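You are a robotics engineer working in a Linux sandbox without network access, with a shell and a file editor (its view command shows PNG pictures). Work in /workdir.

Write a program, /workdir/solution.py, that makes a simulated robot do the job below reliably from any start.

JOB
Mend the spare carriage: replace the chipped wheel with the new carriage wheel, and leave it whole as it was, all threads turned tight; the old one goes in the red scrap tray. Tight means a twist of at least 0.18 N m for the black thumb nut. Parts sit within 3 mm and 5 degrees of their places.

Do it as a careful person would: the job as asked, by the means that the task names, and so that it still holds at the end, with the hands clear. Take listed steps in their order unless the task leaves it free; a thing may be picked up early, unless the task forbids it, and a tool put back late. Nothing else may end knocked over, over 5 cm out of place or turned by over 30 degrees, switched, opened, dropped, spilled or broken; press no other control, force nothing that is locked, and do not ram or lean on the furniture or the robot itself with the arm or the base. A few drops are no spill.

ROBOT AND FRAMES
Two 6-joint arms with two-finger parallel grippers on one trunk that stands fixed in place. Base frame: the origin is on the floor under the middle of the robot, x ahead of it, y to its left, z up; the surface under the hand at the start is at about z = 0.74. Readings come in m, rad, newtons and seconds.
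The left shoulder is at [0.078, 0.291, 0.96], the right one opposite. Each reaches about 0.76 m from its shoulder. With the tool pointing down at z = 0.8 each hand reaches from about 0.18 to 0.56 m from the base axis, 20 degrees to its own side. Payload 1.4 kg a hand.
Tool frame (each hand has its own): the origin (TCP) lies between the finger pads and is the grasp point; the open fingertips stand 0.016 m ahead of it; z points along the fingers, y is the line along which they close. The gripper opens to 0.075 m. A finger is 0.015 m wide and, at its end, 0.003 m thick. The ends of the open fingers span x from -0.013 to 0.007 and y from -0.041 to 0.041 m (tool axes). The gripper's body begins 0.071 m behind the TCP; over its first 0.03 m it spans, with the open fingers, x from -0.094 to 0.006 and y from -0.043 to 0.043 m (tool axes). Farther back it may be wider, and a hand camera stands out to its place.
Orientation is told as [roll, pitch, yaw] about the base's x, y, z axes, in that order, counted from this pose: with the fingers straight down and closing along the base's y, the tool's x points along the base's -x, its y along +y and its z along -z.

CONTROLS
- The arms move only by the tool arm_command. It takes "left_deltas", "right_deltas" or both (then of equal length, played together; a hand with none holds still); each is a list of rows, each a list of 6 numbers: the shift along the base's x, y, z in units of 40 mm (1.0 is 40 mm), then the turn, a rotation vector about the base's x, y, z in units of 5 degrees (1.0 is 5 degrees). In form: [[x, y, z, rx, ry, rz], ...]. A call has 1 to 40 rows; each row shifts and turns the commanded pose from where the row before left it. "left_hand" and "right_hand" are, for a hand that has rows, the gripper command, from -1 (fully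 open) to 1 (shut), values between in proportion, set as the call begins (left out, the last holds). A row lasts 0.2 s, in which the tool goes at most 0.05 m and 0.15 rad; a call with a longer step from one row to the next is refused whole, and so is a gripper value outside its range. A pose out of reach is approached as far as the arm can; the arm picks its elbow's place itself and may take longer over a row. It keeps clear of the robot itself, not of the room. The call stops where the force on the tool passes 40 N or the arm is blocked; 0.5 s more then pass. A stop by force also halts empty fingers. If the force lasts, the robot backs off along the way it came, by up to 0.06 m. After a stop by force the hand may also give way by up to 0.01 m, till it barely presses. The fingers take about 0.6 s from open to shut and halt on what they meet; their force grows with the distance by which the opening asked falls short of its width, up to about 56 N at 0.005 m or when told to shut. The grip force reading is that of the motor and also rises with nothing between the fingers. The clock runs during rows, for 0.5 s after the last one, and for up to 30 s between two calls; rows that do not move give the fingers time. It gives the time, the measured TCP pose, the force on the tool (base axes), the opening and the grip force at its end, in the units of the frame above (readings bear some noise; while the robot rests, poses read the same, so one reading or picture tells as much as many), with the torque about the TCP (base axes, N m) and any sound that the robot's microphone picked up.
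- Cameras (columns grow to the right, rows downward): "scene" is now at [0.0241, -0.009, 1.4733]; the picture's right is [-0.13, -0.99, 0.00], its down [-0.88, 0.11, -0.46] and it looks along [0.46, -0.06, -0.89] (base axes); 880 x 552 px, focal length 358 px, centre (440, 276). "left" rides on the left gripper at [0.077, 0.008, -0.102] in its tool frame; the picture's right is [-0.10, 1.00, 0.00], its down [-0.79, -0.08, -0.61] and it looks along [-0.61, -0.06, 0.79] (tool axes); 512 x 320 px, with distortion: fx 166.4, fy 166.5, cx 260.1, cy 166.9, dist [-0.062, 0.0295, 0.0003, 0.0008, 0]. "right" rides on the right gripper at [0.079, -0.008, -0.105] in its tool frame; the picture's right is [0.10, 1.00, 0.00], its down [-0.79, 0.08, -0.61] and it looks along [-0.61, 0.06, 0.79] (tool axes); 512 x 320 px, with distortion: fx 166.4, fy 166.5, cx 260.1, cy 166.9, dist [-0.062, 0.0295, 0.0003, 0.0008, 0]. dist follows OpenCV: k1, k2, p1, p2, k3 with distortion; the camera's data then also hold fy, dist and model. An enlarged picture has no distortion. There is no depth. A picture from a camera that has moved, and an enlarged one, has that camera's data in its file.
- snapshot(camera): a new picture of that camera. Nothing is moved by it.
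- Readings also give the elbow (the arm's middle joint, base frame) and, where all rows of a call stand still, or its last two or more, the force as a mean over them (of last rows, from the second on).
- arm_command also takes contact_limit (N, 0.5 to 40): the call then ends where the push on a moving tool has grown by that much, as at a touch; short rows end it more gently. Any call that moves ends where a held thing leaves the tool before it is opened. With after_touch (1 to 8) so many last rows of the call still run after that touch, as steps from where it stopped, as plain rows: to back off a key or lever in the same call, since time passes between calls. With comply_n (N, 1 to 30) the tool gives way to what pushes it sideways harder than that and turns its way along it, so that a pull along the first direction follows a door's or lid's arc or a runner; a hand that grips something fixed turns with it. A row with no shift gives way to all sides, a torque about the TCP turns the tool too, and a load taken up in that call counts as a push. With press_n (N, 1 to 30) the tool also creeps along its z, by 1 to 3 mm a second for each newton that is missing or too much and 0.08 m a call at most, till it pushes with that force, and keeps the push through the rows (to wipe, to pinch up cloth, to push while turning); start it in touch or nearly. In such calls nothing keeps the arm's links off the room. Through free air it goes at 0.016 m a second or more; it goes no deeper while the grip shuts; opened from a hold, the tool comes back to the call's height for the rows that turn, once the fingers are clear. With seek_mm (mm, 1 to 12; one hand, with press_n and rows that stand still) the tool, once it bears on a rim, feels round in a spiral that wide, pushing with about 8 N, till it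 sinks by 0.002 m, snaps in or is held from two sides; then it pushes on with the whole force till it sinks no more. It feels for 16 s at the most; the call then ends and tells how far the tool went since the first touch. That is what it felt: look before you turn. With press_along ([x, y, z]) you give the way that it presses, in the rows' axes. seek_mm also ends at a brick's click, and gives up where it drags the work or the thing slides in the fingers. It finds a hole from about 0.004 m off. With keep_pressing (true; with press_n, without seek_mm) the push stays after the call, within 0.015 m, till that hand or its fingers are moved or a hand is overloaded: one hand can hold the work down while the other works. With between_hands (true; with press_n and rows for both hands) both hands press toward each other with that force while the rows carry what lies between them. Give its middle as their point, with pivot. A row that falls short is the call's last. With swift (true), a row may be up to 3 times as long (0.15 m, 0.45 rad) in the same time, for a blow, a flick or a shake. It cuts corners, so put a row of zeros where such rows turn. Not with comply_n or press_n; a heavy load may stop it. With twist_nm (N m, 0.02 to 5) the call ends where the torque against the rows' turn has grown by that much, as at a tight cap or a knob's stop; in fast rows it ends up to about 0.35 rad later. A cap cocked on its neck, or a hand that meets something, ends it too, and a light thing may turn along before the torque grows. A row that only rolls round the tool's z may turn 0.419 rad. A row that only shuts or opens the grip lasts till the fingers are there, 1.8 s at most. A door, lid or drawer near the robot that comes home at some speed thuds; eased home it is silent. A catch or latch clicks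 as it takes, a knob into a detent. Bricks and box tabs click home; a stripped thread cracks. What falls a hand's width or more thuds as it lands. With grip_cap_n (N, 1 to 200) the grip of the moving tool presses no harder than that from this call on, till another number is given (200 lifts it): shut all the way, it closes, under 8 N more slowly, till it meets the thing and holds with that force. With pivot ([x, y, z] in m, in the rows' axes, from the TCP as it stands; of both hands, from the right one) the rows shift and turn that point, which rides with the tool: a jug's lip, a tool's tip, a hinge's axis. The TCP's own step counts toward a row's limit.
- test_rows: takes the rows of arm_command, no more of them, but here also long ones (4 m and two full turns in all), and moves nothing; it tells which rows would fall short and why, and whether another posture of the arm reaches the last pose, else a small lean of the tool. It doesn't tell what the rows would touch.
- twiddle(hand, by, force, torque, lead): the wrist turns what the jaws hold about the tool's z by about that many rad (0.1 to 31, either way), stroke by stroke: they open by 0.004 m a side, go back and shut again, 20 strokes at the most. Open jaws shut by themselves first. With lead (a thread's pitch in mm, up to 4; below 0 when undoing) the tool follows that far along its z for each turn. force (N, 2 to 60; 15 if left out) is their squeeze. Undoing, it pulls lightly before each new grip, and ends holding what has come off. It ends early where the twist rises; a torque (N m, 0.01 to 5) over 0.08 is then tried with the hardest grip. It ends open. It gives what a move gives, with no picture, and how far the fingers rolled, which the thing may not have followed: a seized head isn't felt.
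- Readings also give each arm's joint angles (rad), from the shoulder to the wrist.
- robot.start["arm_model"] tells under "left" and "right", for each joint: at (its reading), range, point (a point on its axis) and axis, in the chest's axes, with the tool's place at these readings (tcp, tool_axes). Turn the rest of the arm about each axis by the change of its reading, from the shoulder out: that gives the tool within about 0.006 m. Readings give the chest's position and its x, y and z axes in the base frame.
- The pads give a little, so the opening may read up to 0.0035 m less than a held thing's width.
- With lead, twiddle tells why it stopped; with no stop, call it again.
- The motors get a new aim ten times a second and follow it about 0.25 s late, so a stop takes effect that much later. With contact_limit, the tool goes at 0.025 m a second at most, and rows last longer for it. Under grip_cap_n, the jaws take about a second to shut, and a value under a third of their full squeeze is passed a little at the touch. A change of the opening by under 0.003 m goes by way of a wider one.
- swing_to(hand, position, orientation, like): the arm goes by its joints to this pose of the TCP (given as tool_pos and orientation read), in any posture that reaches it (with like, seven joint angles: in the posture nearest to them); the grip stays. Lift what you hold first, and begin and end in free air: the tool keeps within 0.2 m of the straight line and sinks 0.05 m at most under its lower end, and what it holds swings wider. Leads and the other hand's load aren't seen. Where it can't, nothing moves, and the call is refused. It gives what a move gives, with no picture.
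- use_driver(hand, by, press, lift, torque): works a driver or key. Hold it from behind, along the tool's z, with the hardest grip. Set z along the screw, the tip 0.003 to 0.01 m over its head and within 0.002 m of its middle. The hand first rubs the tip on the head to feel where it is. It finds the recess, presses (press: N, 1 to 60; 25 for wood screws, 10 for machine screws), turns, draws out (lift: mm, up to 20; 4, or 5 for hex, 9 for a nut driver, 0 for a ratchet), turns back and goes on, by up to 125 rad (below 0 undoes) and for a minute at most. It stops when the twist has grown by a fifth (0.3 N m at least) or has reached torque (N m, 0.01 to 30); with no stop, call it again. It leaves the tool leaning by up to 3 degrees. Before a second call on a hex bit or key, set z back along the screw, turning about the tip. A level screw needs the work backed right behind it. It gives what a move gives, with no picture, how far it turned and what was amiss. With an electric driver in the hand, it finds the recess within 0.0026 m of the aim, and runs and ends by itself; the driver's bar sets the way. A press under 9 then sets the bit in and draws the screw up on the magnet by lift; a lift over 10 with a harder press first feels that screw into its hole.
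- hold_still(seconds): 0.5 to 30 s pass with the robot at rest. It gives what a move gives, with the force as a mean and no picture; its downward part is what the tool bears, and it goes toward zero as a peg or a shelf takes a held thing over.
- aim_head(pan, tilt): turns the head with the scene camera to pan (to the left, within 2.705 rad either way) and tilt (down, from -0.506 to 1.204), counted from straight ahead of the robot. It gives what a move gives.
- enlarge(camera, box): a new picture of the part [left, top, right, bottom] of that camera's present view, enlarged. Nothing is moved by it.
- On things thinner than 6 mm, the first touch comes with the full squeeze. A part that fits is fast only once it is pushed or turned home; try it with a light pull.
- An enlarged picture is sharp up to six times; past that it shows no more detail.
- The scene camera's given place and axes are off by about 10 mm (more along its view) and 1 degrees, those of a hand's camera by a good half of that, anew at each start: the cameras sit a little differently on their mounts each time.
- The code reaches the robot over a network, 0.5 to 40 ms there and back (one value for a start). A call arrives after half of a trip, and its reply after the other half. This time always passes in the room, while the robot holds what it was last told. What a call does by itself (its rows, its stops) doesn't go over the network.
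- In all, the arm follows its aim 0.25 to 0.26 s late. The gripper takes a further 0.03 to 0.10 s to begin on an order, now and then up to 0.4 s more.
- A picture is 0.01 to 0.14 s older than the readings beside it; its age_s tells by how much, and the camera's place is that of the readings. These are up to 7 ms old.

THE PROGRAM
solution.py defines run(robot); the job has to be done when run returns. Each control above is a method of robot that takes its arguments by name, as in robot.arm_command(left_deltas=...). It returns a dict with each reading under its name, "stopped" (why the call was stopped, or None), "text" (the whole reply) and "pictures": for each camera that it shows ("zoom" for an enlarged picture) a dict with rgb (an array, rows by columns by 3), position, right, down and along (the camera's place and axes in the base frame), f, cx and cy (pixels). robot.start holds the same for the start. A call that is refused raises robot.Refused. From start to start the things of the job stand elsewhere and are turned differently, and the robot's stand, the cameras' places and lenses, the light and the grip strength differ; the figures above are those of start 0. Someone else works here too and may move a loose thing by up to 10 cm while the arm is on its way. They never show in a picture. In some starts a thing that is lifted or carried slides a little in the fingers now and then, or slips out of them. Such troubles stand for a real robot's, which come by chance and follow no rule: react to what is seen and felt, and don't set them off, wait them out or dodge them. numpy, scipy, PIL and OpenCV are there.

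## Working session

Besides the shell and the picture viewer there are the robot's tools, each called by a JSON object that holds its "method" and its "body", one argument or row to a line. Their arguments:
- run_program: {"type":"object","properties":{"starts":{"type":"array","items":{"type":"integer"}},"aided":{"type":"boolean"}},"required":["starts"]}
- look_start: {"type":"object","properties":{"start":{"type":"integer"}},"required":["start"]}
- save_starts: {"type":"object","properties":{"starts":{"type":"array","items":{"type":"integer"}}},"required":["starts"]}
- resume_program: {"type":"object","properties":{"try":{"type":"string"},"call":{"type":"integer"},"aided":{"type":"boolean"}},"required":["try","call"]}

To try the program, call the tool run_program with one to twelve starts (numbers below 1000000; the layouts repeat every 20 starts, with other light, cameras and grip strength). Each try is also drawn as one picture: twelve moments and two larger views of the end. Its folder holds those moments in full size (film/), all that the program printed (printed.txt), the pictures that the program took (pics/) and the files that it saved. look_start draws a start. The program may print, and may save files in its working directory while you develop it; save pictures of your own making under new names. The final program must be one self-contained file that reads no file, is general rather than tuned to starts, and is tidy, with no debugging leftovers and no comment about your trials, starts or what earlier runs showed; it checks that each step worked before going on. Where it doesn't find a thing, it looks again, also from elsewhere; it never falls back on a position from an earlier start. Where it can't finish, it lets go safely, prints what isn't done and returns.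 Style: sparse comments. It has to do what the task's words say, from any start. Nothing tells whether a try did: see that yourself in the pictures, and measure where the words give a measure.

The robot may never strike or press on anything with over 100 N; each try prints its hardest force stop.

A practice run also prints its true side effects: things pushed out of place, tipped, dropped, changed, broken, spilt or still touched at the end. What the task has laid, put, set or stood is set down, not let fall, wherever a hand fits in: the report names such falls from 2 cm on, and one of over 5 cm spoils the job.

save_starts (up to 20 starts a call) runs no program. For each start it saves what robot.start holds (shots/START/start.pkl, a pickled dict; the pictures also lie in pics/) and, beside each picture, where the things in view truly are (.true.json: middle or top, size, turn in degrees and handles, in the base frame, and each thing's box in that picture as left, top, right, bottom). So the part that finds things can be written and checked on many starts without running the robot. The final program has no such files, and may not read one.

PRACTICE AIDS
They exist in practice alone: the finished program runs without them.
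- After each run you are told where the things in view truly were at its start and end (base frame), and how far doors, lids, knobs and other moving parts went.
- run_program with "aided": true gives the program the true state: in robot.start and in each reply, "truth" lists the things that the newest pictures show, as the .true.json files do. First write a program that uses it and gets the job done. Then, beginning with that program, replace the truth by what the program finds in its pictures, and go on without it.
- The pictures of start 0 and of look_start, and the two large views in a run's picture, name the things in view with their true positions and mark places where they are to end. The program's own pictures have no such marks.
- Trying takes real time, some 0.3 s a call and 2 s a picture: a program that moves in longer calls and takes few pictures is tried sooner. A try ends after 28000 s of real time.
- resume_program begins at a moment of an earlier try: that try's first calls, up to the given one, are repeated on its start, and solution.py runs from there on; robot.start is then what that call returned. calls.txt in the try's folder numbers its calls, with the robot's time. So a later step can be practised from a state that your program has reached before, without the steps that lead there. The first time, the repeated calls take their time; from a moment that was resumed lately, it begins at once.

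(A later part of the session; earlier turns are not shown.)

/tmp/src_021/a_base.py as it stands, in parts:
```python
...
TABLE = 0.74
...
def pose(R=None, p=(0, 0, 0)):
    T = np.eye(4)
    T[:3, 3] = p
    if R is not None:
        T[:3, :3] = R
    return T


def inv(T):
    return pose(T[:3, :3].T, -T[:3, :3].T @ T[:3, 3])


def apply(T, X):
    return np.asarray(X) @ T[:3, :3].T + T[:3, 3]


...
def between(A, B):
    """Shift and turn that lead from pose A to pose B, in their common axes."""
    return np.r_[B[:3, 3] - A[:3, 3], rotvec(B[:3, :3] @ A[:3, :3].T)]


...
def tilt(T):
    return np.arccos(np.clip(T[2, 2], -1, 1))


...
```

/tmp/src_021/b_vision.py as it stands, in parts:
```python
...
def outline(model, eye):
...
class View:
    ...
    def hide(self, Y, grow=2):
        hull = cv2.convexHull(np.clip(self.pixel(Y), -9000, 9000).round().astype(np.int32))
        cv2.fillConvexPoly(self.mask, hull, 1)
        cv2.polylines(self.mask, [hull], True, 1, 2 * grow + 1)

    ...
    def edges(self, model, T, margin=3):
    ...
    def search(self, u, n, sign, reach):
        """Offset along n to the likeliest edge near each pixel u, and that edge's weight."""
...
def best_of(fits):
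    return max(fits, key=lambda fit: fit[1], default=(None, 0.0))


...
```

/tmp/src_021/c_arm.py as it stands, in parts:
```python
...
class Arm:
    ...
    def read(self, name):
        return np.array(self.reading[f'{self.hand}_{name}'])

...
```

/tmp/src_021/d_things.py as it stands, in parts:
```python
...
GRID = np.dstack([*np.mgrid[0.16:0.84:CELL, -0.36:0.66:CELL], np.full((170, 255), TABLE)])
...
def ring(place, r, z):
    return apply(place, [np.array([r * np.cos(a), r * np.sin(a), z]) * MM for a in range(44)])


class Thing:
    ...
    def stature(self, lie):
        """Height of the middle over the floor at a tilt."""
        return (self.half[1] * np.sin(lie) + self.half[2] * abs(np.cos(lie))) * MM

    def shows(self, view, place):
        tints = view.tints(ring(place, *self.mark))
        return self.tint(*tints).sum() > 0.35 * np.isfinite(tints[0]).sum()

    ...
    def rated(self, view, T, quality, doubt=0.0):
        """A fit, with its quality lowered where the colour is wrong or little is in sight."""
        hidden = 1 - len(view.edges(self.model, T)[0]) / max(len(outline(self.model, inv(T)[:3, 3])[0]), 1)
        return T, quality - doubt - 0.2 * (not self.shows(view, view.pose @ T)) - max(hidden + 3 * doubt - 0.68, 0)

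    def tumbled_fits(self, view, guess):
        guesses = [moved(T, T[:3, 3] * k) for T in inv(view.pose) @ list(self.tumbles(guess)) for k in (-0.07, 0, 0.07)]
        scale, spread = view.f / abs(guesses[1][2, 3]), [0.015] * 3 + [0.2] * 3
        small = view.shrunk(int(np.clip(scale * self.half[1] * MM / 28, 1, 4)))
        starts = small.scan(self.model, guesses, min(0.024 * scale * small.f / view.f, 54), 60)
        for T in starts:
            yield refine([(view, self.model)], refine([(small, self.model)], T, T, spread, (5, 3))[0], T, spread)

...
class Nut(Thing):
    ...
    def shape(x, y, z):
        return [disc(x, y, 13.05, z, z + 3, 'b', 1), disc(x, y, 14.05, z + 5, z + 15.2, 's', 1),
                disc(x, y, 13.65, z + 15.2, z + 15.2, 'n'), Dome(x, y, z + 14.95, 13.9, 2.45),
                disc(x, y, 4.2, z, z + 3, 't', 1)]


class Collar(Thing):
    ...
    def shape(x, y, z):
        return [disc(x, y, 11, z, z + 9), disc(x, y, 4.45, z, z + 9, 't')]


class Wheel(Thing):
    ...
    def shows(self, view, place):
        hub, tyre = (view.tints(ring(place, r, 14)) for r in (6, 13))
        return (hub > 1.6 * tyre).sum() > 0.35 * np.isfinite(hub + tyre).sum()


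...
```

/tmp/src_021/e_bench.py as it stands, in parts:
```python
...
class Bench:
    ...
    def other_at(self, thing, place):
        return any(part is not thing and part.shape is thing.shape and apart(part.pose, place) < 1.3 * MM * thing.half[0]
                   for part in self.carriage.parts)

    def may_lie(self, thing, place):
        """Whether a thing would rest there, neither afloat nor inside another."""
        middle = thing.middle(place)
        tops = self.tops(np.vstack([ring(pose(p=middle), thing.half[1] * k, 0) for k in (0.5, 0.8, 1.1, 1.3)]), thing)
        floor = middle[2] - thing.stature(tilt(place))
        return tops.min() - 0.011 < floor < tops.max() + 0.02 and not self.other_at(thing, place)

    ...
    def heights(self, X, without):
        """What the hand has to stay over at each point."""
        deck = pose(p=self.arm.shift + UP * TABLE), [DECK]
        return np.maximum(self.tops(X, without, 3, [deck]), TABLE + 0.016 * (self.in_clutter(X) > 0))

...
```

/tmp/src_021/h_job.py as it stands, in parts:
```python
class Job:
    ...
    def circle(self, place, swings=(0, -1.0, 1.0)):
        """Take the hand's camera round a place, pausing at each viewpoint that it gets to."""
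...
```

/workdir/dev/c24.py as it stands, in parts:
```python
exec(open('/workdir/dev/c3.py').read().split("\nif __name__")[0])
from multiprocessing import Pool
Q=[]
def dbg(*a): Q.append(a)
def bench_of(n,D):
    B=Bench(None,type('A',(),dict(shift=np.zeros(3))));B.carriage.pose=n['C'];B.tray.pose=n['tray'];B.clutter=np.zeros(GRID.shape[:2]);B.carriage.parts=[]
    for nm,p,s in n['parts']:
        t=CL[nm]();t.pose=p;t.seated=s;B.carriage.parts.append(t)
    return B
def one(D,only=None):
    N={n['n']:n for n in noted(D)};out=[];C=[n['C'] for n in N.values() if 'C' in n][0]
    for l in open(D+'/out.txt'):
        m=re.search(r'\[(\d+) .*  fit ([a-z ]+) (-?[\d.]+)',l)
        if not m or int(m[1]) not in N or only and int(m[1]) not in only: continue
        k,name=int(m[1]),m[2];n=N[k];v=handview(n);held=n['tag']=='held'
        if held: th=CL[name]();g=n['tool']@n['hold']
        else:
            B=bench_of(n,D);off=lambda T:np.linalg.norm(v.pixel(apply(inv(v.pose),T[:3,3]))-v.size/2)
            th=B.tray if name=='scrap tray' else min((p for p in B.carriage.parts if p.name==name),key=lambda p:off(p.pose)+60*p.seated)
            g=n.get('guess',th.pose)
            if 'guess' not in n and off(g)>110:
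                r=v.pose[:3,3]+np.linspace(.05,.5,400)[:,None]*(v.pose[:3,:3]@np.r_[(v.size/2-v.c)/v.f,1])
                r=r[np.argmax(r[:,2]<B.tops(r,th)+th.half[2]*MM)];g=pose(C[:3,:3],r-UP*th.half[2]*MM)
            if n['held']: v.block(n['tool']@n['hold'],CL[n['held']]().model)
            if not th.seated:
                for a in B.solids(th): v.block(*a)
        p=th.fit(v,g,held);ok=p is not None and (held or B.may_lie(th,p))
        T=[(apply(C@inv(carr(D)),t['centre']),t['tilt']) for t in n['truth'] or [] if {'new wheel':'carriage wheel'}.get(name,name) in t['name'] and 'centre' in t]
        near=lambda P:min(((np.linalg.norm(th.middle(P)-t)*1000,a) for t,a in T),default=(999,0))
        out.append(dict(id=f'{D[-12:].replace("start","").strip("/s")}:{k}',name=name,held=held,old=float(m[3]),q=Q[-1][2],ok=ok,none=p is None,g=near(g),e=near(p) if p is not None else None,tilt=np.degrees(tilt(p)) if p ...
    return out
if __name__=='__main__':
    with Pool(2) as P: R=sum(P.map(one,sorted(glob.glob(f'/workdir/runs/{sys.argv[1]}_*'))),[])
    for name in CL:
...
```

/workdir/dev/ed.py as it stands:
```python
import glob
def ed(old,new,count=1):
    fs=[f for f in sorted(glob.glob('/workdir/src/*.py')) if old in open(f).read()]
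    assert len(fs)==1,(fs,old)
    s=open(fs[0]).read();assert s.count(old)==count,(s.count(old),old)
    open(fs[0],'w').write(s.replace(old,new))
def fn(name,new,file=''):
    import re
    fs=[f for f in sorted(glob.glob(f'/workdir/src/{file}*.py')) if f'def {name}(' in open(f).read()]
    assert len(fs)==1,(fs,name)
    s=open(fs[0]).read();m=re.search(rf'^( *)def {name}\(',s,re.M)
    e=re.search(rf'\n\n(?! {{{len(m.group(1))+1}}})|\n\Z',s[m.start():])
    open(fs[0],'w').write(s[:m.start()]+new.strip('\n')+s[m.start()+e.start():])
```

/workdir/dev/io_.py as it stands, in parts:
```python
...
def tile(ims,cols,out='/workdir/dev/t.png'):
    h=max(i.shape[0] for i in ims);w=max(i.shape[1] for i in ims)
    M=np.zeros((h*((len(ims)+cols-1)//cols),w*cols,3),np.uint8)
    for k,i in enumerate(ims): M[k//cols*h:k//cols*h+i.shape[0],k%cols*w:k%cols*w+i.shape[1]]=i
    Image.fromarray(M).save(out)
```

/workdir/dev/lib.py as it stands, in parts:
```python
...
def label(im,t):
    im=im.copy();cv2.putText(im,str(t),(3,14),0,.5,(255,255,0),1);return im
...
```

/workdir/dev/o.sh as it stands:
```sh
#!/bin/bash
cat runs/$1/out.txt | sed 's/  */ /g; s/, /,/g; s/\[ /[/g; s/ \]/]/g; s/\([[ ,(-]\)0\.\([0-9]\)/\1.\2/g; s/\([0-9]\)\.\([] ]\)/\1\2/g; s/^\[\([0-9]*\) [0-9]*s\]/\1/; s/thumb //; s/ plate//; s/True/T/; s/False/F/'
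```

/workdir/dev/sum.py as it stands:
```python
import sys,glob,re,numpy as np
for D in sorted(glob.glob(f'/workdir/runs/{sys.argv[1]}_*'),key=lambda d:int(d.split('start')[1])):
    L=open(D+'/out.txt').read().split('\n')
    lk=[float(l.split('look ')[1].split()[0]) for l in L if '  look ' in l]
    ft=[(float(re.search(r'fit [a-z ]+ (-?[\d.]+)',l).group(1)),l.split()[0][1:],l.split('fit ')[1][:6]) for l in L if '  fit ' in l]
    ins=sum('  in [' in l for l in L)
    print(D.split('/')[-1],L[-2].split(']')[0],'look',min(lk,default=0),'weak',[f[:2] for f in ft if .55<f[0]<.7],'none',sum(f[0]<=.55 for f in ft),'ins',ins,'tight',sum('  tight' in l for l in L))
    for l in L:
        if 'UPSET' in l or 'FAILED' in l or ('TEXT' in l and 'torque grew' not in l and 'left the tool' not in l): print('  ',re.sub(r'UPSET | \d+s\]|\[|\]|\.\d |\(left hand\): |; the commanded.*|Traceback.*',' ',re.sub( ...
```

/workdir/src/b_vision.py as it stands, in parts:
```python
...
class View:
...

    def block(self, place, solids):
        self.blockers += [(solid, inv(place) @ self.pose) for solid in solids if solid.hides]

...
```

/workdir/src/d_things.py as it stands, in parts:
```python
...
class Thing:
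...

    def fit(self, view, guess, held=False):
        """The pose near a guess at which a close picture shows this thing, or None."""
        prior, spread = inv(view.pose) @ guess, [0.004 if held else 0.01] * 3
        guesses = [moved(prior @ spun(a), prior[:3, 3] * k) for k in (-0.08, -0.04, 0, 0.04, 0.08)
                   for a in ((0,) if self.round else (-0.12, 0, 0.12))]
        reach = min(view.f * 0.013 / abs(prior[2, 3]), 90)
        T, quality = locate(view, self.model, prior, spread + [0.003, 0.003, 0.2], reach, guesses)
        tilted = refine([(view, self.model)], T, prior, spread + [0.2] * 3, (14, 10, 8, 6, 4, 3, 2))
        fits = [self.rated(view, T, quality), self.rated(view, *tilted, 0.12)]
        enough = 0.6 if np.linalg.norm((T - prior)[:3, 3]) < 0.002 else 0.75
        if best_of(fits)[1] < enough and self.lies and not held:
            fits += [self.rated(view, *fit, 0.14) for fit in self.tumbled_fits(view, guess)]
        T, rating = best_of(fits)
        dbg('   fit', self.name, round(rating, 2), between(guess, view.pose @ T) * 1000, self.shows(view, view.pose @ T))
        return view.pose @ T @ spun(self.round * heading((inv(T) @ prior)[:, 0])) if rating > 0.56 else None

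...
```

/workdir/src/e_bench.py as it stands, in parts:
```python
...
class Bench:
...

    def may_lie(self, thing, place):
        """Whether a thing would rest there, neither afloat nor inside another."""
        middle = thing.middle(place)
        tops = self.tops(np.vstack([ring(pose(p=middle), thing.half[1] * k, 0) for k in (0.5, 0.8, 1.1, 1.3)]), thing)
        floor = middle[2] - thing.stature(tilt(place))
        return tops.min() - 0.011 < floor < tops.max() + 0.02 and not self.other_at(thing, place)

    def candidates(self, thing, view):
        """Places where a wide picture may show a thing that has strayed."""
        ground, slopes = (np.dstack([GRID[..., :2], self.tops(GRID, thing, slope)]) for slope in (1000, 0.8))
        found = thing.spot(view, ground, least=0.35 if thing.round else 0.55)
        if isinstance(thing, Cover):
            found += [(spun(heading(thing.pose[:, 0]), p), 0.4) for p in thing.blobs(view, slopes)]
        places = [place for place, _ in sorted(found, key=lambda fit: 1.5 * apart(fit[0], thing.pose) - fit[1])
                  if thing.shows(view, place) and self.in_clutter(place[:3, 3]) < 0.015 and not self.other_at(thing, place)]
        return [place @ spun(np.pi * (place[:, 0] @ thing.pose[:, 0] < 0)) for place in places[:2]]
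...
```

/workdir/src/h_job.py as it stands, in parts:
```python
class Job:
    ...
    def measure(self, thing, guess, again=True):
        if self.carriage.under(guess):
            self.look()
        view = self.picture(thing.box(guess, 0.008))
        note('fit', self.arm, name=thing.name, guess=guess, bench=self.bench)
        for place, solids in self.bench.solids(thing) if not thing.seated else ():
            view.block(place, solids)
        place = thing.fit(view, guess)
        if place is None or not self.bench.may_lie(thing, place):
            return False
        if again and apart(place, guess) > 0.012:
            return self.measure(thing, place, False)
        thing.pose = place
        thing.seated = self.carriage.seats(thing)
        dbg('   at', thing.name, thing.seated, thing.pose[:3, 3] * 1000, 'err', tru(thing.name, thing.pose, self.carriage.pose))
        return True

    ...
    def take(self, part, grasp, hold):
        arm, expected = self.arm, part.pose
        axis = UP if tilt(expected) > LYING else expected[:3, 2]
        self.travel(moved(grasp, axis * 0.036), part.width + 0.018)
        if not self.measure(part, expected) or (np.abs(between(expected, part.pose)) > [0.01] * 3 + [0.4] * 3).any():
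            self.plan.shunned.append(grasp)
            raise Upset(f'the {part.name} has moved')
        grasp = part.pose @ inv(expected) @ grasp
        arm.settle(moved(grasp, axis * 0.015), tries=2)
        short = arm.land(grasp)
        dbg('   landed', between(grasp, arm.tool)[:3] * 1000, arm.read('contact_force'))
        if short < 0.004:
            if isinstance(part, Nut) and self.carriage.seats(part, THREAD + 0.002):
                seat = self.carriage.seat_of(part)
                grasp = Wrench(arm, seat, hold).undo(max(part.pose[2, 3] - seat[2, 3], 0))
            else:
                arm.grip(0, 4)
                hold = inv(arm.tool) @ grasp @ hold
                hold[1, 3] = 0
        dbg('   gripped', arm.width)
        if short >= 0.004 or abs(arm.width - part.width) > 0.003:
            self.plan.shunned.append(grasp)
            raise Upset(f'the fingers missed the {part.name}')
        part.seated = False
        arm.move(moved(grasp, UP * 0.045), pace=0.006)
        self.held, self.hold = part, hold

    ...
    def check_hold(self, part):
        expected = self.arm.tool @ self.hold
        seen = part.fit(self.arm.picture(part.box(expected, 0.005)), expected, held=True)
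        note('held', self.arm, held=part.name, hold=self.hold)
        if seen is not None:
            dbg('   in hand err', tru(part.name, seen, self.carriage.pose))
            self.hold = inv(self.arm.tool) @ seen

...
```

{"method": "run_program", "body": {
  "starts": [35,22,52,53,54,56,57,58],
  "aided": true
}}

```text
start 35: the program ran to its end; ended at 1580 s after 681 calls; force stops 0; side effects: none; picture: runs/022_start35/film.png
truly, at the start (base frame, m): carriage wheel middle [0.239, 0.166, 0.747], turned -144.0 degrees; carriage wheel middle [0.426, -0.01, 0.779], turned -45.0 degrees; carriage wheel middle [0.477, 0.041, 0.779], turned -45.0 degrees; carriage wheel middle [0.395, 0.123, 0.779], turned -45.0 degrees; carriage cover plate middle [0.41, 0.057, 0.802], turned -45.0 degrees; black thumb nut middle [0.375, 0.092, 0.81], turned -45.0 degrees; black thumb nut middle [0.445, 0.021, 0.81], turned -45.0 degrees; chipped wheel middle [0.344, 0.072, 0.779], turned -45.0 degrees; red scrap tray top [0.544, 0.137, 0.744], turned 129.0 degrees; letter y cutout middle [0.207, 0.394, 0.748], turned -51.0 degrees; letter o cutout middle [0.262, 0.448, 0.748], turned -50.0 degrees; red scrap tray middle [0.544, 0.137, 0.755], turned 129.0 degrees; letter a cutout middle [0.157, 0.444, 0.748], turned -35.0 degrees; letter m cutout middle [0.316, 0.503, 0.748], turned -41.0 degrees; leaflet middle [0.636, 0.389, 0.873], turned -62.0 degrees; letter c cutout middle [0.211, 0.499, 0.748], turned -57.0 degrees
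truly, at the end (base frame, m): carriage wheel middle [0.344, 0.073, 0.779], turned -63.0 degrees; carriage wheel middle [0.426, -0.01, 0.779], turned -45.0 degrees; carriage wheel middle [0.476, 0.041, 0.779], turned -57.0 degrees; carriage wheel middle [0.394, 0.123, 0.779], turned -46.0 degrees; carriage cover plate middle [0.41, 0.057, 0.802], turned -45.0 degrees; brass collar middle [0.374, 0.092, 0.797], turned -140.0 degrees; brass collar middle [0.445, 0.022, 0.797], turned -42.0 degrees; black thumb nut middle [0.375, 0.092, 0.81], turned 30.0 degrees; black thumb nut middle [0.445, 0.021, 0.81], turned 1.0 degrees; chipped wheel middle [0.576, 0.149, 0.751], turned -76.0 degrees; red scrap tray top [0.58, 0.147, 0.744], turned 117.0 degrees; letter c cutout middle [0.211, 0.499, 0.748], turned -57.0 degrees; letter a cutout middle [0.157, 0.444, 0.748], turned -35.0 degrees; letter o cutout middle [0.262, 0.448, 0.748], turned -50.0 degrees; letter y cutout middle [0.207, 0.394, 0.748], turned -51.0 degrees; short frame strip middle [0.168, 0.546, 0.746], turned 45.0 degrees

start 22: the program ran to its end; ended at 1283 s after 569 calls; force stops 0; side effects: none; picture: runs/022_start22/film.png
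truly, at the start (base frame, m): carriage wheel middle [0.36, 0.083, 0.747], turned -167.0 degrees; carriage wheel middle [0.496, 0.061, 0.779], turned -45.0 degrees; carriage wheel middle [0.465, 0.194, 0.779], turned -45.0 degrees; carriage cover plate middle [0.481, 0.127, 0.802], turned -45.0 degrees; black thumb nut middle [0.445, 0.163, 0.81], turned -45.0 degrees; black thumb nut middle [0.516, 0.092, 0.81], turned -45.0 degrees; chipped wheel middle [0.414, 0.143, 0.779], turned -45.0 degrees; red scrap tray top [0.566, 0.308, 0.744], turned -31.0 degrees; letter y cutout middle [0.278, 0.465, 0.748], turned -51.0 degrees; red scrap tray middle [0.566, 0.308, 0.755], turned -31.0 degrees; letter o cutout middle [0.332, 0.519, 0.748], turned -50.0 degrees; letter a cutout middle [0.228, 0.515, 0.748], turned -35.0 degrees; letter c cutout middle [0.282, 0.569, 0.748], turned -57.0 degrees; letter m cutout middle [0.387, 0.574, 0.748], turned -41.0 degrees; short frame strip middle [0.239, 0.617, 0.746], turned 45.0 degrees; letter g cutout middle [0.336, 0.624, 0.748], turned -54.0 degrees
truly, at the end (base frame, m): carriage wheel middle [0.414, 0.143, 0.779], turned -129.0 degrees; carriage wheel middle [0.496, 0.061, 0.779], turned -45.0 degrees; carriage wheel middle [0.465, 0.194, 0.779], turned -45.0 degrees; carriage cover plate middle [0.48, 0.127, 0.802], turned -45.0 degrees; brass collar middle [0.445, 0.162, 0.797], turned 66.0 degrees; black thumb nut middle [0.445, 0.163, 0.81], turned -56.0 degrees; black thumb nut middle [0.516, 0.092, 0.81], turned -47.0 degrees; chipped wheel middle [0.566, 0.31, 0.751], turned -46.0 degrees; red scrap tray top [0.566, 0.308, 0.744], turned -31.0 degrees; letter a cutout middle [0.228, 0.515, 0.748], turned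 -35.0 degrees; letter y cutout middle [0.278, 0.465, 0.748], turned -51.0 degrees; letter c cutout middle [0.282, 0.569, 0.748], turned -57.0 degrees; letter o cutout middle [0.332, 0.519, 0.748], turned -50.0 degrees; short frame strip middle [0.239, 0.617, 0.746], turned 45.0 degrees; letter g cutout middle [0.336, 0.624, 0.748], turned -54.0 degrees; letter m cutout middle [0.387, 0.574, 0.748], turned -41.0 degrees

start 52: the program ran to its end; ended at 981 s after 506 calls; force stops 0; side effects: cr nut1 on the floor; picture: runs/022_start52/film.png
truly, at the start (base frame, m): carriage wheel middle [0.543, 0.288, 0.747], turned 133.0 degrees; carriage wheel middle [0.496, 0.061, 0.779], turned -45.0 degrees; carriage wheel middle [0.547, 0.112, 0.779], turned -45.0 degrees; carriage wheel middle [0.465, 0.194, 0.779], turned -45.0 degrees; carriage cover plate middle [0.481, 0.127, 0.802], turned -45.0 degrees; black thumb nut middle [0.445, 0.163, 0.81], turned -45.0 degrees; black thumb nut middle [0.516, 0.092, 0.81], turned -45.0 degrees; chipped wheel middle [0.414, 0.143, 0.779], turned -45.0 degrees; red scrap tray top [0.717, 0.083, 0.744], turned -53.0 degrees; letter y cutout middle [0.278, 0.465, 0.748], turned -51.0 degrees; letter o cutout middle [0.332, 0.519, 0.748], turned -50.0 degrees; letter a cutout middle [0.228, 0.515, 0.748], turned -35.0 degrees; letter c cutout middle [0.282, 0.569, 0.748], turned -57.0 degrees; letter m cutout middle [0.387, 0.574, 0.748], turned -41.0 degrees
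truly, at the end (base frame, m): carriage wheel middle [0.414, 0.143, 0.779], turned 139.0 degrees; carriage wheel middle [0.496, 0.061, 0.779], turned -45.0 degrees; carriage wheel middle [0.547, 0.112, 0.779], turned -45.0 degrees; carriage wheel middle [0.465, 0.194, 0.779], turned -45.0 degrees; carriage cover plate middle [0.482, 0.127, 0.802], turned -45.0 degrees; brass collar middle [0.446, 0.162, 0.797], turned -48.0 degrees; brass collar middle [0.516, 0.091, 0.797], turned -45.0 degrees; black thumb nut middle [0.477, 0.348, 0.748], turned -34.0 degrees; chipped wheel middle [0.724, 0.09, 0.751], turned -52.0 degrees; red scrap tray top [0.717, 0.083, 0.744], turned -53.0 degrees; letter a cutout middle [0.228, 0.515, 0.748], turned -35.0 degrees; letter y cutout middle [0.278, 0.465, 0.748], turned -51.0 degrees; letter c cutout middle [0.282, 0.569, 0.748], turned -57.0 degrees; letter o cutout middle [0.332, 0.519, 0.748], turned -50.0 degrees; short frame strip middle [0.239, 0.617, 0.746], turned 45.0 degrees; letter g cutout middle [0.336, 0.624, 0.748], turned -54.0 degrees

start 53: the program ran to its end; ended at 1474 s after 734 calls; force stops 0; side effects: cr worn was dropped, not set down; picture: runs/022_start53/film.png
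truly, at the start (base frame, m): carriage wheel middle [0.516, 0.215, 0.747], turned 85.0 degrees; carriage wheel middle [0.461, -0.045, 0.779], turned -45.0 degrees; carriage wheel middle [0.512, 0.006, 0.779], turned -45.0 degrees; carriage wheel middle [0.43, 0.088, 0.779], turned -45.0 degrees; carriage cover plate middle [0.445, 0.021, 0.802], turned -45.0 degrees; black thumb nut middle [0.41, 0.057, 0.81], turned -45.0 degrees; black thumb nut middle [0.481, -0.014, 0.81], turned -45.0 degrees; chipped wheel middle [0.379, 0.037, 0.779], turned -45.0 degrees; red scrap tray top [0.584, -0.149, 0.744], turned -52.0 degrees; letter y cutout middle [0.242, 0.359, 0.748], turned -51.0 degrees; letter o cutout middle [0.297, 0.413, 0.748], turned -50.0 degrees; letter a cutout middle [0.192, 0.409, 0.748], turned -35.0 degrees; red scrap tray middle [0.584, -0.149, 0.755], turned -52.0 degrees; letter c cutout middle [0.247, 0.463, 0.748], turned -57.0 degrees; letter m cutout middle [0.351, 0.467, 0.748], turned -41.0 degrees; letter g cutout middle [0.301, 0.518, 0.748], turned -54.0 degrees
truly, at the end (base frame, m): carriage wheel middle [0.379, 0.037, 0.779], turned 76.0 degrees; carriage wheel middle [0.461, -0.045, 0.779], turned -45.0 degrees; carriage wheel middle [0.512, 0.006, 0.779], turned -45.0 degrees; carriage wheel middle [0.43, 0.088, 0.779], turned -45.0 degrees; carriage cover plate middle [0.445, 0.022, 0.802], turned -45.0 degrees; brass collar middle [0.409, 0.057, 0.797], turned -35.0 degrees; brass collar middle [0.48, -0.013, 0.797], turned -42.0 degrees; black thumb nut middle [0.41, 0.057, 0.81], turned -89.0 degrees; black thumb nut middle [0.481, -0.014, 0.81], turned -55.0 degrees; chipped wheel middle [0.588, -0.166, 0.751],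 turned 85.0 degrees; red scrap tray top [0.584, -0.149, 0.744], turned -52.0 degrees; letter c cutout middle [0.247, 0.463, 0.748], turned -57.0 degrees; short frame strip middle [0.204, 0.511, 0.746], turned 45.0 degrees; letter a cutout middle [0.192, 0.409, 0.748], turned -35.0 degrees; letter o cutout middle [0.297, 0.413, 0.748], turned -50.0 degrees; letter g cutout middle [0.301, 0.518, 0.748], turned -54.0 degrees

start 54: the program ran to its end; ended at 1162 s after 569 calls; force stops 0; side effects: none; picture: runs/022_start54/film.png
truly, at the start (base frame, m): carriage wheel middle [0.534, 0.115, 0.747], turned -163.0 degrees; carriage wheel middle [0.461, -0.045, 0.779], turned -45.0 degrees; carriage wheel middle [0.512, 0.006, 0.779], turned -45.0 degrees; carriage wheel middle [0.43, 0.088, 0.779], turned -45.0 degrees; carriage cover plate middle [0.445, 0.021, 0.802], turned -45.0 degrees; black thumb nut middle [0.41, 0.057, 0.81], turned -45.0 degrees; black thumb nut middle [0.481, -0.014, 0.81], turned -45.0 degrees; chipped wheel middle [0.379, 0.037, 0.779], turned -45.0 degrees; red scrap tray top [0.594, -0.13, 0.744], turned -62.0 degrees; letter y cutout middle [0.242, 0.359, 0.748], turned -51.0 degrees; letter o cutout middle [0.297, 0.413, 0.748], turned -50.0 degrees; letter a cutout middle [0.192, 0.409, 0.748], turned -35.0 degrees; letter c cutout middle [0.247, 0.463, 0.748], turned -57.0 degrees; letter m cutout middle [0.351, 0.467, 0.748], turned -41.0 degrees; red scrap tray middle [0.594, -0.13, 0.755], turned -62.0 degrees; letter g cutout middle [0.301, 0.518, 0.748], turned -54.0 degrees
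truly, at the end (base frame, m): carriage wheel middle [0.379, 0.037, 0.779], turned -152.0 degrees; carriage wheel middle [0.461, -0.045, 0.779], turned -45.0 degrees; carriage wheel middle [0.512, 0.006, 0.779], turned -45.0 degrees; carriage wheel middle [0.43, 0.088, 0.779], turned -45.0 degrees; carriage cover plate middle [0.445, 0.022, 0.802], turned -45.0 degrees; brass collar middle [0.41, 0.056, 0.797], turned -42.0 degrees; black thumb nut middle [0.41, 0.057, 0.81], turned -59.0 degrees; black thumb nut middle [0.481, -0.014, 0.81], turned -48.0 degrees; chipped wheel middle [0.608, -0.134, 0.751], turned -149.0 degrees; red scrap tray top [0.596, -0.132, 0.744], turned -62.0 degrees; short frame strip middle [0.204, 0.511, 0.746], turned 45.0 degrees; letter c cutout middle [0.247, 0.463, 0.748], turned -57.0 degrees; letter a cutout middle [0.192, 0.409, 0.748], turned -35.0 degrees; letter g cutout middle [0.301, 0.518, 0.748], turned -54.0 degrees; letter o cutout middle [0.297, 0.413, 0.748], turned -50.0 degrees; letter y cutout middle [0.242, 0.359, 0.748], turned -51.0 degrees

start 56: the program ran to its end; ended at 1195 s after 466 calls; force stops 0; side effects: cr wheel0 on the floor; picture: runs/022_start56/film.png
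truly, at the start (base frame, m): carriage wheel middle [0.358, 0.354, 0.747], turned -137.0 degrees; carriage wheel middle [0.461, 0.025, 0.779], turned -45.0 degrees; carriage wheel middle [0.512, 0.076, 0.779], turned -45.0 degrees; carriage wheel middle [0.43, 0.158, 0.779], turned -45.0 degrees; carriage cover plate middle [0.445, 0.092, 0.802], turned -45.0 degrees; black thumb nut middle [0.41, 0.127, 0.81], turned -45.0 degrees; black thumb nut middle [0.481, 0.057, 0.81], turned -45.0 degrees; chipped wheel middle [0.379, 0.107, 0.779], turned -45.0 degrees; red scrap tray top [0.666, 0.027, 0.744], turned -77.0 degrees; letter y cutout middle [0.243, 0.429, 0.748], turned -51.0 degrees; letter o cutout middle [0.297, 0.484, 0.748], turned -50.0 degrees; letter a cutout middle [0.192, 0.479, 0.748], turned -35.0 degrees; letter m cutout middle [0.351, 0.538, 0.748], turned -41.0 degrees; letter c cutout middle [0.247, 0.534, 0.748], turned -57.0 degrees; letter g cutout middle [0.301, 0.588, 0.748], turned -54.0 degrees
truly, at the end (base frame, m): carriage wheel middle [0.144, 1.026, 0.02], turned -32.0 degrees; carriage wheel middle [0.461, 0.025, 0.779], turned -45.0 degrees; carriage wheel middle [0.512, 0.076, 0.779], turned -45.0 degrees; carriage wheel middle [0.43, 0.158, 0.779], turned -44.0 degrees; carriage cover plate middle [0.443, 0.448, 0.755], turned -45.0 degrees; brass collar middle [0.518, 0.258, 0.744], turned -57.0 degrees; brass collar middle [0.477, 0.331, 0.744], turned -9.0 degrees; black thumb nut middle [0.446, 0.283, 0.748], turned 150.0 degrees; black thumb nut middle [0.394, 0.25, 0.748], turned -20.0 degrees; chipped wheel middle [0.674, 0.022, 0.751], turned -85.0 degrees; red scrap tray top [0.666, 0.027, 0.744], turned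 -77.0 degrees; letter y cutout middle [0.243, 0.429, 0.748], turned -51.0 degrees; letter a cutout middle [0.192, 0.479, 0.748], turned -35.0 degrees; letter o cutout middle [0.297, 0.484, 0.748], turned -50.0 degrees; letter c cutout middle [0.247, 0.534, 0.748], turned -57.0 degrees; short frame strip middle [0.204, 0.581, 0.746], turned 45.0 degrees

start 57: the program ran to its end; ended at 621 s after 280 calls; force stops 0; side effects: cr worn was dropped, not set down; picture: runs/022_start57/film.png
truly, at the start (base frame, m): carriage wheel middle [0.387, 0.157, 0.747], turned 32.0 degrees; carriage wheel middle [0.496, -0.01, 0.779], turned -45.0 degrees; carriage wheel middle [0.465, 0.123, 0.779], turned -45.0 degrees; carriage cover plate middle [0.481, 0.057, 0.802], turned -45.0 degrees; black thumb nut middle [0.445, 0.092, 0.81], turned -45.0 degrees; black thumb nut middle [0.516, 0.021, 0.81], turned -45.0 degrees; chipped wheel middle [0.414, 0.072, 0.779], turned -45.0 degrees; red scrap tray top [0.701, -0.002, 0.744], turned -66.0 degrees; letter y cutout middle [0.278, 0.394, 0.748], turned -51.0 degrees; letter o cutout middle [0.332, 0.448, 0.748], turned -50.0 degrees; letter a cutout middle [0.228, 0.444, 0.748], turned -35.0 degrees; letter c cutout middle [0.282, 0.499, 0.748], turned -57.0 degrees; letter m cutout middle [0.387, 0.503, 0.748], turned -41.0 degrees
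truly, at the end (base frame, m): carriage wheel middle [0.387, 0.157, 0.747], turned 32.0 degrees; carriage wheel middle [0.496, -0.01, 0.779], turned -45.0 degrees; carriage wheel middle [0.547, 0.041, 0.779], turned -40.0 degrees; carriage wheel middle [0.465, 0.123, 0.779], turned -45.0 degrees; carriage cover plate middle [0.462, 0.347, 0.755], turned -45.0 degrees; brass collar middle [0.475, 0.222, 0.744], turned -27.0 degrees; brass collar middle [0.352, 0.227, 0.744], turned -34.0 degrees; black thumb nut middle [0.413, 0.233, 0.748], turned -44.0 degrees; black thumb nut middle [0.379, 0.282, 0.748], turned 44.0 degrees; chipped wheel middle [0.809, 0.113, 0.76], turned -144.0 degrees; red scrap tray top [0.701, -0.003, 0.744], turned -66.0 degrees; letter a cutout middle [0.228, 0.444, 0.748], turned -35.0 degrees; letter c cutout middle [0.282, 0.499, 0.748], turned -57.0 degrees; short frame strip middle [0.239, 0.546, 0.746], turned 45.0 degrees; letter y cutout middle [0.278, 0.394, 0.748], turned -51.0 degrees; letter o cutout middle [0.332, 0.448, 0.748], turned -50.0 degrees

start 58: the program ran to its end; ended at 1152 s after 535 calls; force stops 0; side effects: none; picture: runs/022_start58/film.png
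truly, at the start (base frame, m): carriage wheel middle [0.278, 0.152, 0.747], turned -2.0 degrees; carriage wheel middle [0.461, 0.025, 0.779], turned -45.0 degrees; carriage wheel middle [0.43, 0.158, 0.779], turned -45.0 degrees; carriage cover plate middle [0.445, 0.092, 0.802], turned -45.0 degrees; black thumb nut middle [0.41, 0.127, 0.81], turned -45.0 degrees; black thumb nut middle [0.481, 0.057, 0.81], turned -45.0 degrees; chipped wheel middle [0.379, 0.107, 0.779], turned -45.0 degrees; red scrap tray top [0.711, 0.029, 0.744], turned -44.0 degrees; letter y cutout middle [0.243, 0.429, 0.748], turned -51.0 degrees; letter o cutout middle [0.297, 0.484, 0.748], turned -50.0 degrees; letter a cutout middle [0.192, 0.479, 0.748], turned -35.0 degrees
truly, at the end (base frame, m): carriage wheel middle [0.379, 0.108, 0.779], turned 56.0 degrees; carriage wheel middle [0.461, 0.025, 0.779], turned -45.0 degrees; carriage wheel middle [0.512, 0.076, 0.779], turned -45.0 degrees; carriage wheel middle [0.43, 0.158, 0.779], turned -45.0 degrees; carriage cover plate middle [0.445, 0.092, 0.802], turned -45.0 degrees; brass collar middle [0.41, 0.127, 0.797], turned -80.0 degrees; brass collar middle [0.481, 0.056, 0.797], turned -47.0 degrees; black thumb nut middle [0.41, 0.127, 0.81], turned -43.0 degrees; black thumb nut middle [0.481, 0.057, 0.81], turned -46.0 degrees; chipped wheel middle [0.685, 0.03, 0.751], turned -54.0 degrees; red scrap tray top [0.709, 0.025, 0.744], turned -43.0 degrees; letter a cutout middle [0.192, 0.479, 0.748], turned -35.0 degrees; letter y cutout middle [0.243, 0.429, 0.748], turned -51.0 degrees; letter c cutout middle [0.247, 0.534, 0.748], turned -57.0 degrees; letter o cutout middle [0.297, 0.484, 0.748], turned -50.0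 degrees; short frame strip middle [0.204, 0.581, 0.746], turned 45.0 degrees
```

```bash
cd /workdir; python3 dev/sum.py 022 | grep -vE 'injected|thud'
```

```text
022_start22 [564 1275s look 0.89 weak [] none 12 ins 10 tight 2
    125 INJECT collar 0 -62 7 127.9 
    163 INJECT collar 0 32 1 126.7 
    194 INJECT cover plate 0 -175 33 134.4 
    254 the cover plate has moved
    267 TEXT arm_command "left hand out of reach, approached as far as the arm can: row 6 (row 6: the arm would m
    279 INJECT cover plate 0 -268 -9 137.8 
    337 INJECT collar 0 -171 20 119.9 
    474 INJECT thumb nut 0 -154 -22. 98.4 
022_start35 [676 1572s look 0.88 weak [(0.63, '55'), (0.58, '276'), (0.64, '440')] none 25 ins 17 tight 2
    51 INJECT thumb nut 0 -98 76 127.7 
    106 INJECT thumb nut 0 -200 119 130.7 
    120 INJECT collar 0 -55 11 128.5 
    166 INJECT cover plate 0 -71 73 126.2 
    239 INJECT cover plate 0 -33 30 126. 
    314 the cover plate does not go on
    365 INJECT collar 0 -52 -0 130.6 
    412 INJECT thumb nut 0 -20 27 134.2 
    544 the thumb nut has moved
    568 INJECT thumb nut 0 -55 13. 129.3 
022_start52  look 0.82 weak [(0.66, '249'), (0.6, '362'), (0.65, '367'), (0.56, '375'), (0.59, '378'), (0.67, '385'), (0.61, '396'), (0.6, '427'), (0.57, '432'), (0.57, '437'), (0.57, '442'), (0.58, '452'), (0.69, '454'), (0.62, '465'), (0.64, '467'), (0.56, '470'), (0.69, '475'), (0.59, '478'), (0.59, '488'), (0.69, '501')] none 18 ins 8 tight 0
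    52 INJECT thumb nut 0 -162 149 115.4 
    116 INJECT thumb nut 0 -28 -115 129.6 
    162 INJECT cover plate 0 -203 37 116. 
    199 INJECT new wheel 0 -74 145 128.4 
    234 INJECT cover plate 0 -175 18 130.8 
    271 INJECT collar 0 -159 81 137.5 
    307 INJECT collar 0 -223 149. 117.5 
    343 INJECT thumb nut 0 -0 -59 132.7 
    370 the fingers missed the thumb nut
    380 the thumb nut has moved
    388 the thumb nut has moved
    433 the thumb nut has moved
    444 the thumb nut has moved
    454 the thumb nut has moved
    470 the thumb nut has moved
    480 the thumb nut has moved
    493 the thumb nut has moved
    501 FAILED the thumb nut did not get to its place 
022_start53 [729 1462s look 0.77 weak [(0.63, '56'), (0.6, '60'), (0.66, '61'), (0.63, '290'), (0.66, '478')] none 8 ins 11 tight 2
    52 INJECT thumb nut 0 -113 114 115.9 
    64 the thumb nut has moved
    216 INJECT collar 0 45 -0 128.1 
    264 INJECT chipped wheel 0 -55 -37 128. 
    284 INJECT chipped wheel 0 94 -22 153.3 
    307 INJECT new wheel 0 -86 150 126.5 
    343 INJECT cover plate 0 -6 0 117.8 
    362 the collar has moved
    386 INJECT collar 0 -200 37 132.7 
    426 INJECT collar 0 -169 76. 132.2 
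    463 INJECT thumb nut 0 -128 106 98.1 
022_start54 [564 1153s look 0.84 weak [] none 3 ins 10 tight 2
    58 INJECT thumb nut 0 -123 111 131.1 
    110 INJECT thumb nut 0 -176. 103. 127.4 
    139 INJECT collar 0 31 2 126.7 
    168 INJECT cover plate 0 -198 201. 123.3 
    184 INJECT chipped wheel 0 -34 -30 132.8 
    222 INJECT new wheel 0 -7 132. 113.2 
    254 INJECT cover plate 0 -193 186 124.5 
    291 INJECT collar 0 46 1 132.4 
    342 INJECT collar 0 -151 45 130.7 
022_start56  look 0.85 weak [(0.66, '112'), (0.69, '137'), (0.6, '139'), (0.69, '318'), (0.63, '340')] none 36 ins 0 tight 0
    54 INJECT thumb nut 0 -81 17 128.6 
    160 stopped in row 7 the held thing left the tool 
    228 INJECT thumb nut 0 -152 75. 44.1 
    243 INJECT collar 0 -65 60 130.2 
    288 INJECT cover plate 0 -69 73 123.7 
    304 stopped in row 8 the held thing left the tool 
    326 stopped in row 15 the held thing left the tool 
    386 INJECT new wheel 0 -59 -36. 131. 
    461 FAILED the new wheel was not found 
022_start57  look 0.86 weak [(0.62, '254'), (0.63, '258'), (0.59, '274')] none 10 ins 0 tight 0
    128 INJECT thumb nut 0 -178 59 139.4 
    188 INJECT collar 0 -124 114 118.4 
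    204 INJECT collar 0 -132 7 143.7 
    249 INJECT chipped wheel 0 63. 61 159.7 
    275 FAILED the hand does not get at the chipped wheel 
022_start58 [530 1144s look 0.83 weak [(0.61, '191')] none 5 ins 11 tight 2
    52 INJECT thumb nut 0 -152 180 87.3 
    108 INJECT thumb nut 0 -88 126 47.4 
    120 stopped in row 18 the held thing left the tool 
    150 INJECT cover plate 0 -204 61 63. 
    166 INJECT chipped wheel 0 -14 8 136.4 
    200 INJECT new wheel 0 -148 -69 132. 
    234 INJECT cover plate 0 -203 61 117.6 
    270 INJECT collar 0 -247 149 132.6 
    332 INJECT thumb nut 0 -78 117 129.8 
    436 the thumb nut has moved
```

```bash
cd /workdir && cat > dev/c30.py <<'E'
import sys;args=sys.argv[1:];sys.argv=['x','0']
exec(open('/workdir/dev/c24.py').read().split("\nif __name__")[0])
ims=[]
for a in args:
    D,ks=a.split(':')
    for o in one('/workdir/runs/'+D,[int(k) for k in ks.split(',')]):
        v,th=o['v'],o['th'];im=np.clip(255*(v.rgb/255.)**.7,0,255).astype(np.uint8)
        if o['p'] is not None:
            X,u,nn,s=v.edges(th.model,inv(v.pose)@o['p']);off,w=v.search(u,nn,s,2)
            for uu,oo,ww in zip(u,off,w): cv2.circle(im,tuple(int(a) for a in uu.round()),2,(0,255,0) if abs(oo)<1.2 and ww>.5 else (255,255,0) if abs(oo)<1.2 else (255,0,0),-1)
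        ims.append(label(cv2.resize(im,None,fx=.75,fy=.75),f"{o['id']} {o['q']} t{o['tilt']:.0f} {o['e'] and round(o['e'][0])}"))
tile(ims,4)
E
python3 dev/c30.py 022_start52:362,367,378,385,396,427,454,467 022_start53:56,60,61,478; bash dev/o.sh 022_start56 | sed -n '/^326/,/STEP/p' | cut -c1-100;  bash dev/o.sh 022_start22 | sed -n '/^254/,/^279/p' | cut -c1-250
```

```text
326 TEXT arm_command ['stopped in row 15 (left hand): the held thing left the tool; the commanded po
326 UPSET stopped in row 15 (left hand): the held thing left the tool; the commanded pose is now the
330 fit cover .04 [-7.1 -42.5 19.2 -40.2 704.2 -267] T
332 fit cover -.02 [-18.3 -29.3 8.4 -957.6 310.1 -640.6] F
334 fit cover .04 [-12.6 -28 66.3 -671.3 629.5 -28.5] F
336 fit cover .16 [15.9 -39 41.5 -755.4 -679.5 -863] F
340 fit cover .63 [-.6 -4.4 1.6 -155.1 80.9 -26.2] T
340 at cover F [453.7 363.3 747.4] err [.4 4.4 -2.8] tilt 9
342 fit cover .8 [-1 -.1 .3 33 -25.7 8] T
342 at cover F [452.7 363.3 747.7] err [-1.1 3.8 -2.4] tilt 9
345 landed [.1 -.6 .3] [.6 -.3 -.5]
346 gripped .0156
350 down [-2.5 -.4 .8] [-1.5 -1 1.9]
354 fit cover .88 [1.6 -2.4 -1.4 5.4 2.5 -2.6] T
354 at cover F [427 473.2 738.5] err [-2.2 3.9 -1.5] tilt 0
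354 STEP put the chipped wheel in the tray
254 fit cover .0 [-1.9 -8 46.2 659.2 -343.9 640.9] T
254 UPSET the cover has moved
258 fit cover -.07 [-34.3 -14.1 2.6 386.3 881.9 547.5] F
260 fit cover -.1 [13.8 15.9 .4 0 -0 21.4] F
262 fit cover -.08 [-9.7 -7.7 27.7 -.6 .2 -38.9] F
264 fit cover -.1 [-11.6 -9.3 58.9 -736.4 -256.4 -459.2] F
267 TEXT arm_command ["left hand out of reach,approached as far as the arm can: row 6 (row 6: the arm would meet the robot's body; short by .006 m and .0 rad)"] None
269 fit cover .93 [-.4 -1.4 -1.3 1.4 2.4 -3.4] T
269 at cover F [270.1 330.9 737.8] err [-4.4 1.6 -2.2] tilt 0
271 fit cover .96 [1.1 -1.1 .6 1.9 2.5 -3.5] T
271 at cover F [271.2 329.8 738.4] err [-3.2 .5 -1.6] tilt 0
274 landed [-3.2 -.6 -1.6] [-.4 .7 .3]
275 gripped .0157
278 TEXT arm_command ['heard: thud'] None
279 UPSET INJECT cover 0 [-268.5 -9.2 137.8]
```

View /workdir/dev/t.png

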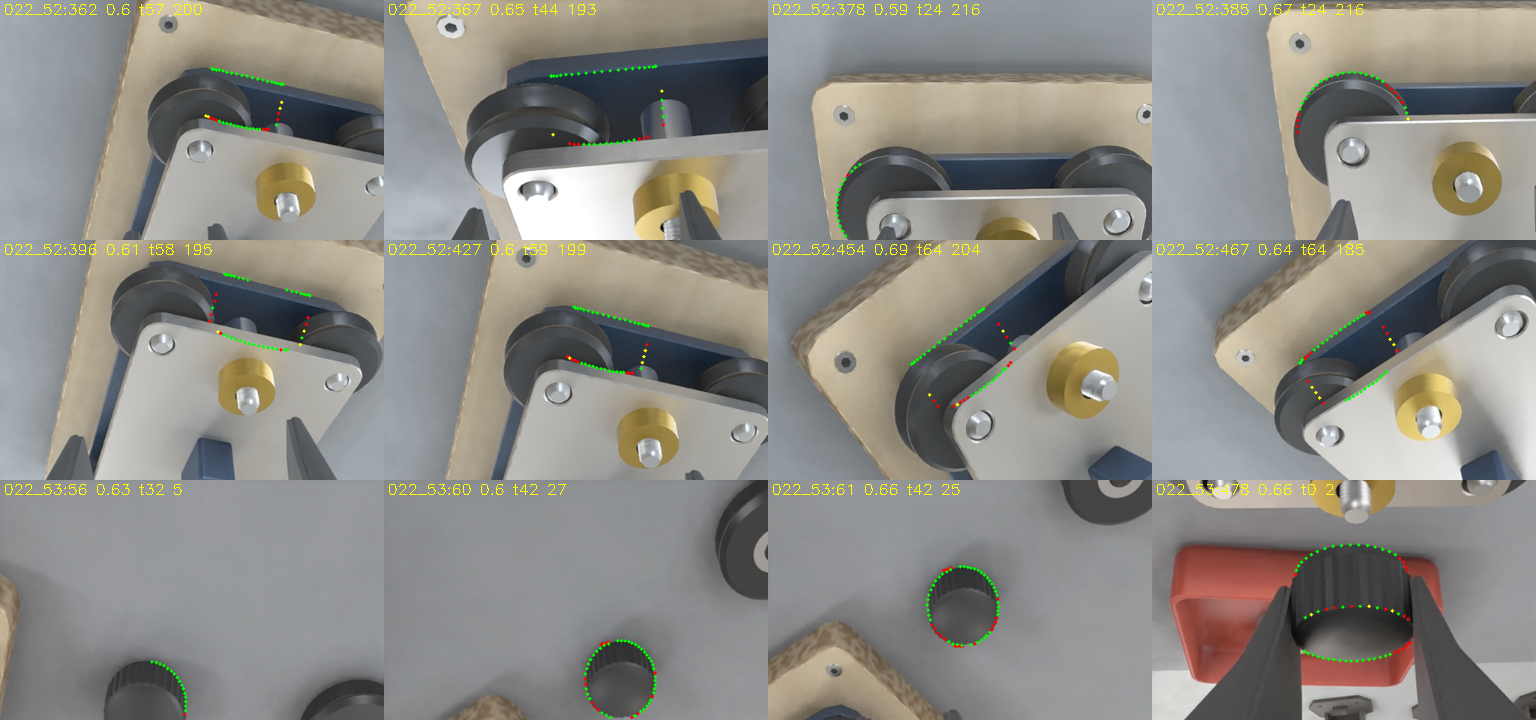

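```bash
cd /workdir && cat > dev/t2.py <<'E'
exec(open('dev/ed.py').read())
ed("""    def block(self, place, solids):
""","""    def hide_edges(self, place, model):
        T = inv(self.pose) @ place
        X, D, _ = outline(model, inv(T)[:3, 3])
        D = D / np.linalg.norm(D, axis=1)[:, None] * 0.0016
        for stroke in apply(T, np.stack([X - D, X + D], 1)):
            if stroke[0, 2] > 0.04:
                self.hide(stroke, round(0.0008 * self.f / stroke[0, 2]))

    def block(self, place, solids):
""")
ed("def fit(self, view, guess, held=False):","def fit(self, view, guess, may_lie=None):")
ed('''"""The pose near a guess at which a close picture shows this thing, or None."""
        prior, spread = inv(view.pose) @ guess, [0.004 if held else 0.01] * 3''','''"""The pose near a guess at which a close picture shows this thing, or None. Without may_lie, it is held."""
        prior, spread = inv(view.pose) @ guess, [0.01 if may_lie else 0.004] * 3''')
ed("""        if best_of(fits)[1] < enough and self.lies and not held:
            fits += [self.rated(view, *fit, 0.14) for fit in self.tumbled_fits(view, guess)]
        T, rating = best_of(fits)
        dbg('   fit', self.name, round(rating, 2), between(guess, view.pose @ T) * 1000, self.shows(view, view.pose @ T))
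""","""        if best_of(fits)[1] < enough and self.lies and may_lie:
            fits += [self.rated(view, *fit, 0.14) for fit in self.tumbled_fits(view, guess)]
        T, rating = best_of(fit for fit in fits if fit[1] > 0.56 and (not may_lie or may_lie(self, view.pose @ fit[0])))
        dbg('   fit', self.name, round(rating, 2), T is not None and between(guess, view.pose @ T) * 1000, round(best_of(fits)[1], 2))
""")
ed("if rating > 0.56 else None","if rating else None")
fn('may_lie','''    def may_lie(self, thing, place):
        """Whether a thing would rest there: not afloat, not inside another, not leaning on nothing."""
        middle, lie = thing.middle(place), tilt(place)
        around = np.vstack([ring(pose(p=middle), thing.half[0] * k, 0) for k in (0.4, 0.6, 0.8, 1.1, 1.3)])
        tops, floor = self.tops(around, thing), middle[2] - thing.stature(lie)
        steady = abs(np.sin(2 * lie)) < 0.6 or lie > 2.6 or self.heights(around, thing).max() > TABLE
        return steady and tops.min() - 0.011 < floor < tops.max() + 0.02 and not self.other_at(thing, place)

    def fit(self, thing, view, guess):
        if not thing.seated:
            view.hide_edges(self.carriage.pose, self.carriage.shape())
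            for place, solids in self.solids(thing):
                view.block(place, solids)
        return thing.fit(view, guess, self.may_lie)
''')
ed("""        for place, solids in self.bench.solids(thing) if not thing.seated else ():
            view.block(place, solids)
        place = thing.fit(view, guess)
        if place is None or not self.bench.may_lie(thing, place):
""","""        place = self.bench.fit(thing, view, guess)
        if place is None:
""")
ed("expected, held=True)","expected)")
E
python3 dev/t2.py; python3 - <<'E'
s=open('/workdir/dev/c24.py').read()
s=s.replace("""            if not th.seated:
                for a in B.solids(th): v.block(*a)
        p=th.fit(v,g,held);ok=p is not None and (held or B.may_lie(th,p))""","""        p=th.fit(v,g) if held else B.fit(th,v,g);ok=p is not None""")
s=s.replace("B.clutter=np.zeros(GRID.shape[:2])","B.clutter=(GRID[...,1]>.42)*.004")
open('/workdir/dev/c24.py','w').write(s)
E
nproc; time timeout 570 python3 dev/c24.py '022'
```

```text
2multiprocessing.pool.RemoteTraceback: 
"""
Traceback (most recent call last):
  File "/workdir/dev/c24.py", line 25, in one
    p=th.fit(v,g) if held else B.fit(th,v,g);ok=p is not None
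                               ~~~~~^^^^^^^^
  File "/workdir/src/e_bench.py", line 87, in fit
    view.hide_edges(self.carriage.pose, self.carriage.shape())
                                        ~~~~~~~~~~~~~~~~~~~^^
  File "/workdir/src/d_things.py", line 197, in shape
    return BASE + [solid for part in self.parts if part.seated for solid in part.shape(*part.seat)]
                                                                            ~~~~~~~~~~^^^^^^^^^^^^
TypeError: __main__.Nut.shape() argument after * must be an iterable, not NoneType
"""

The above exception was the direct cause of the following exception:

Traceback (most recent call last):
  File "/workdir/dev/c24.py", line 31, in <module>
    with Pool(2) as P: R=sum(P.map(one,sorted(glob.glob(f'/workdir/runs/{sys.argv[1]}_*'))),[])
                             ~~~~~^^^^^^^^^^^^^^^^^^^^^^^^^^^^^^^^^^^^^^^^^^^^^^^^^^^^^^^^^
TypeError: __main__.Nut.shape() argument after * must be an iterable, not NoneType

real	0m4.050s
user	0m6.014s
sys	0m0.441s
```

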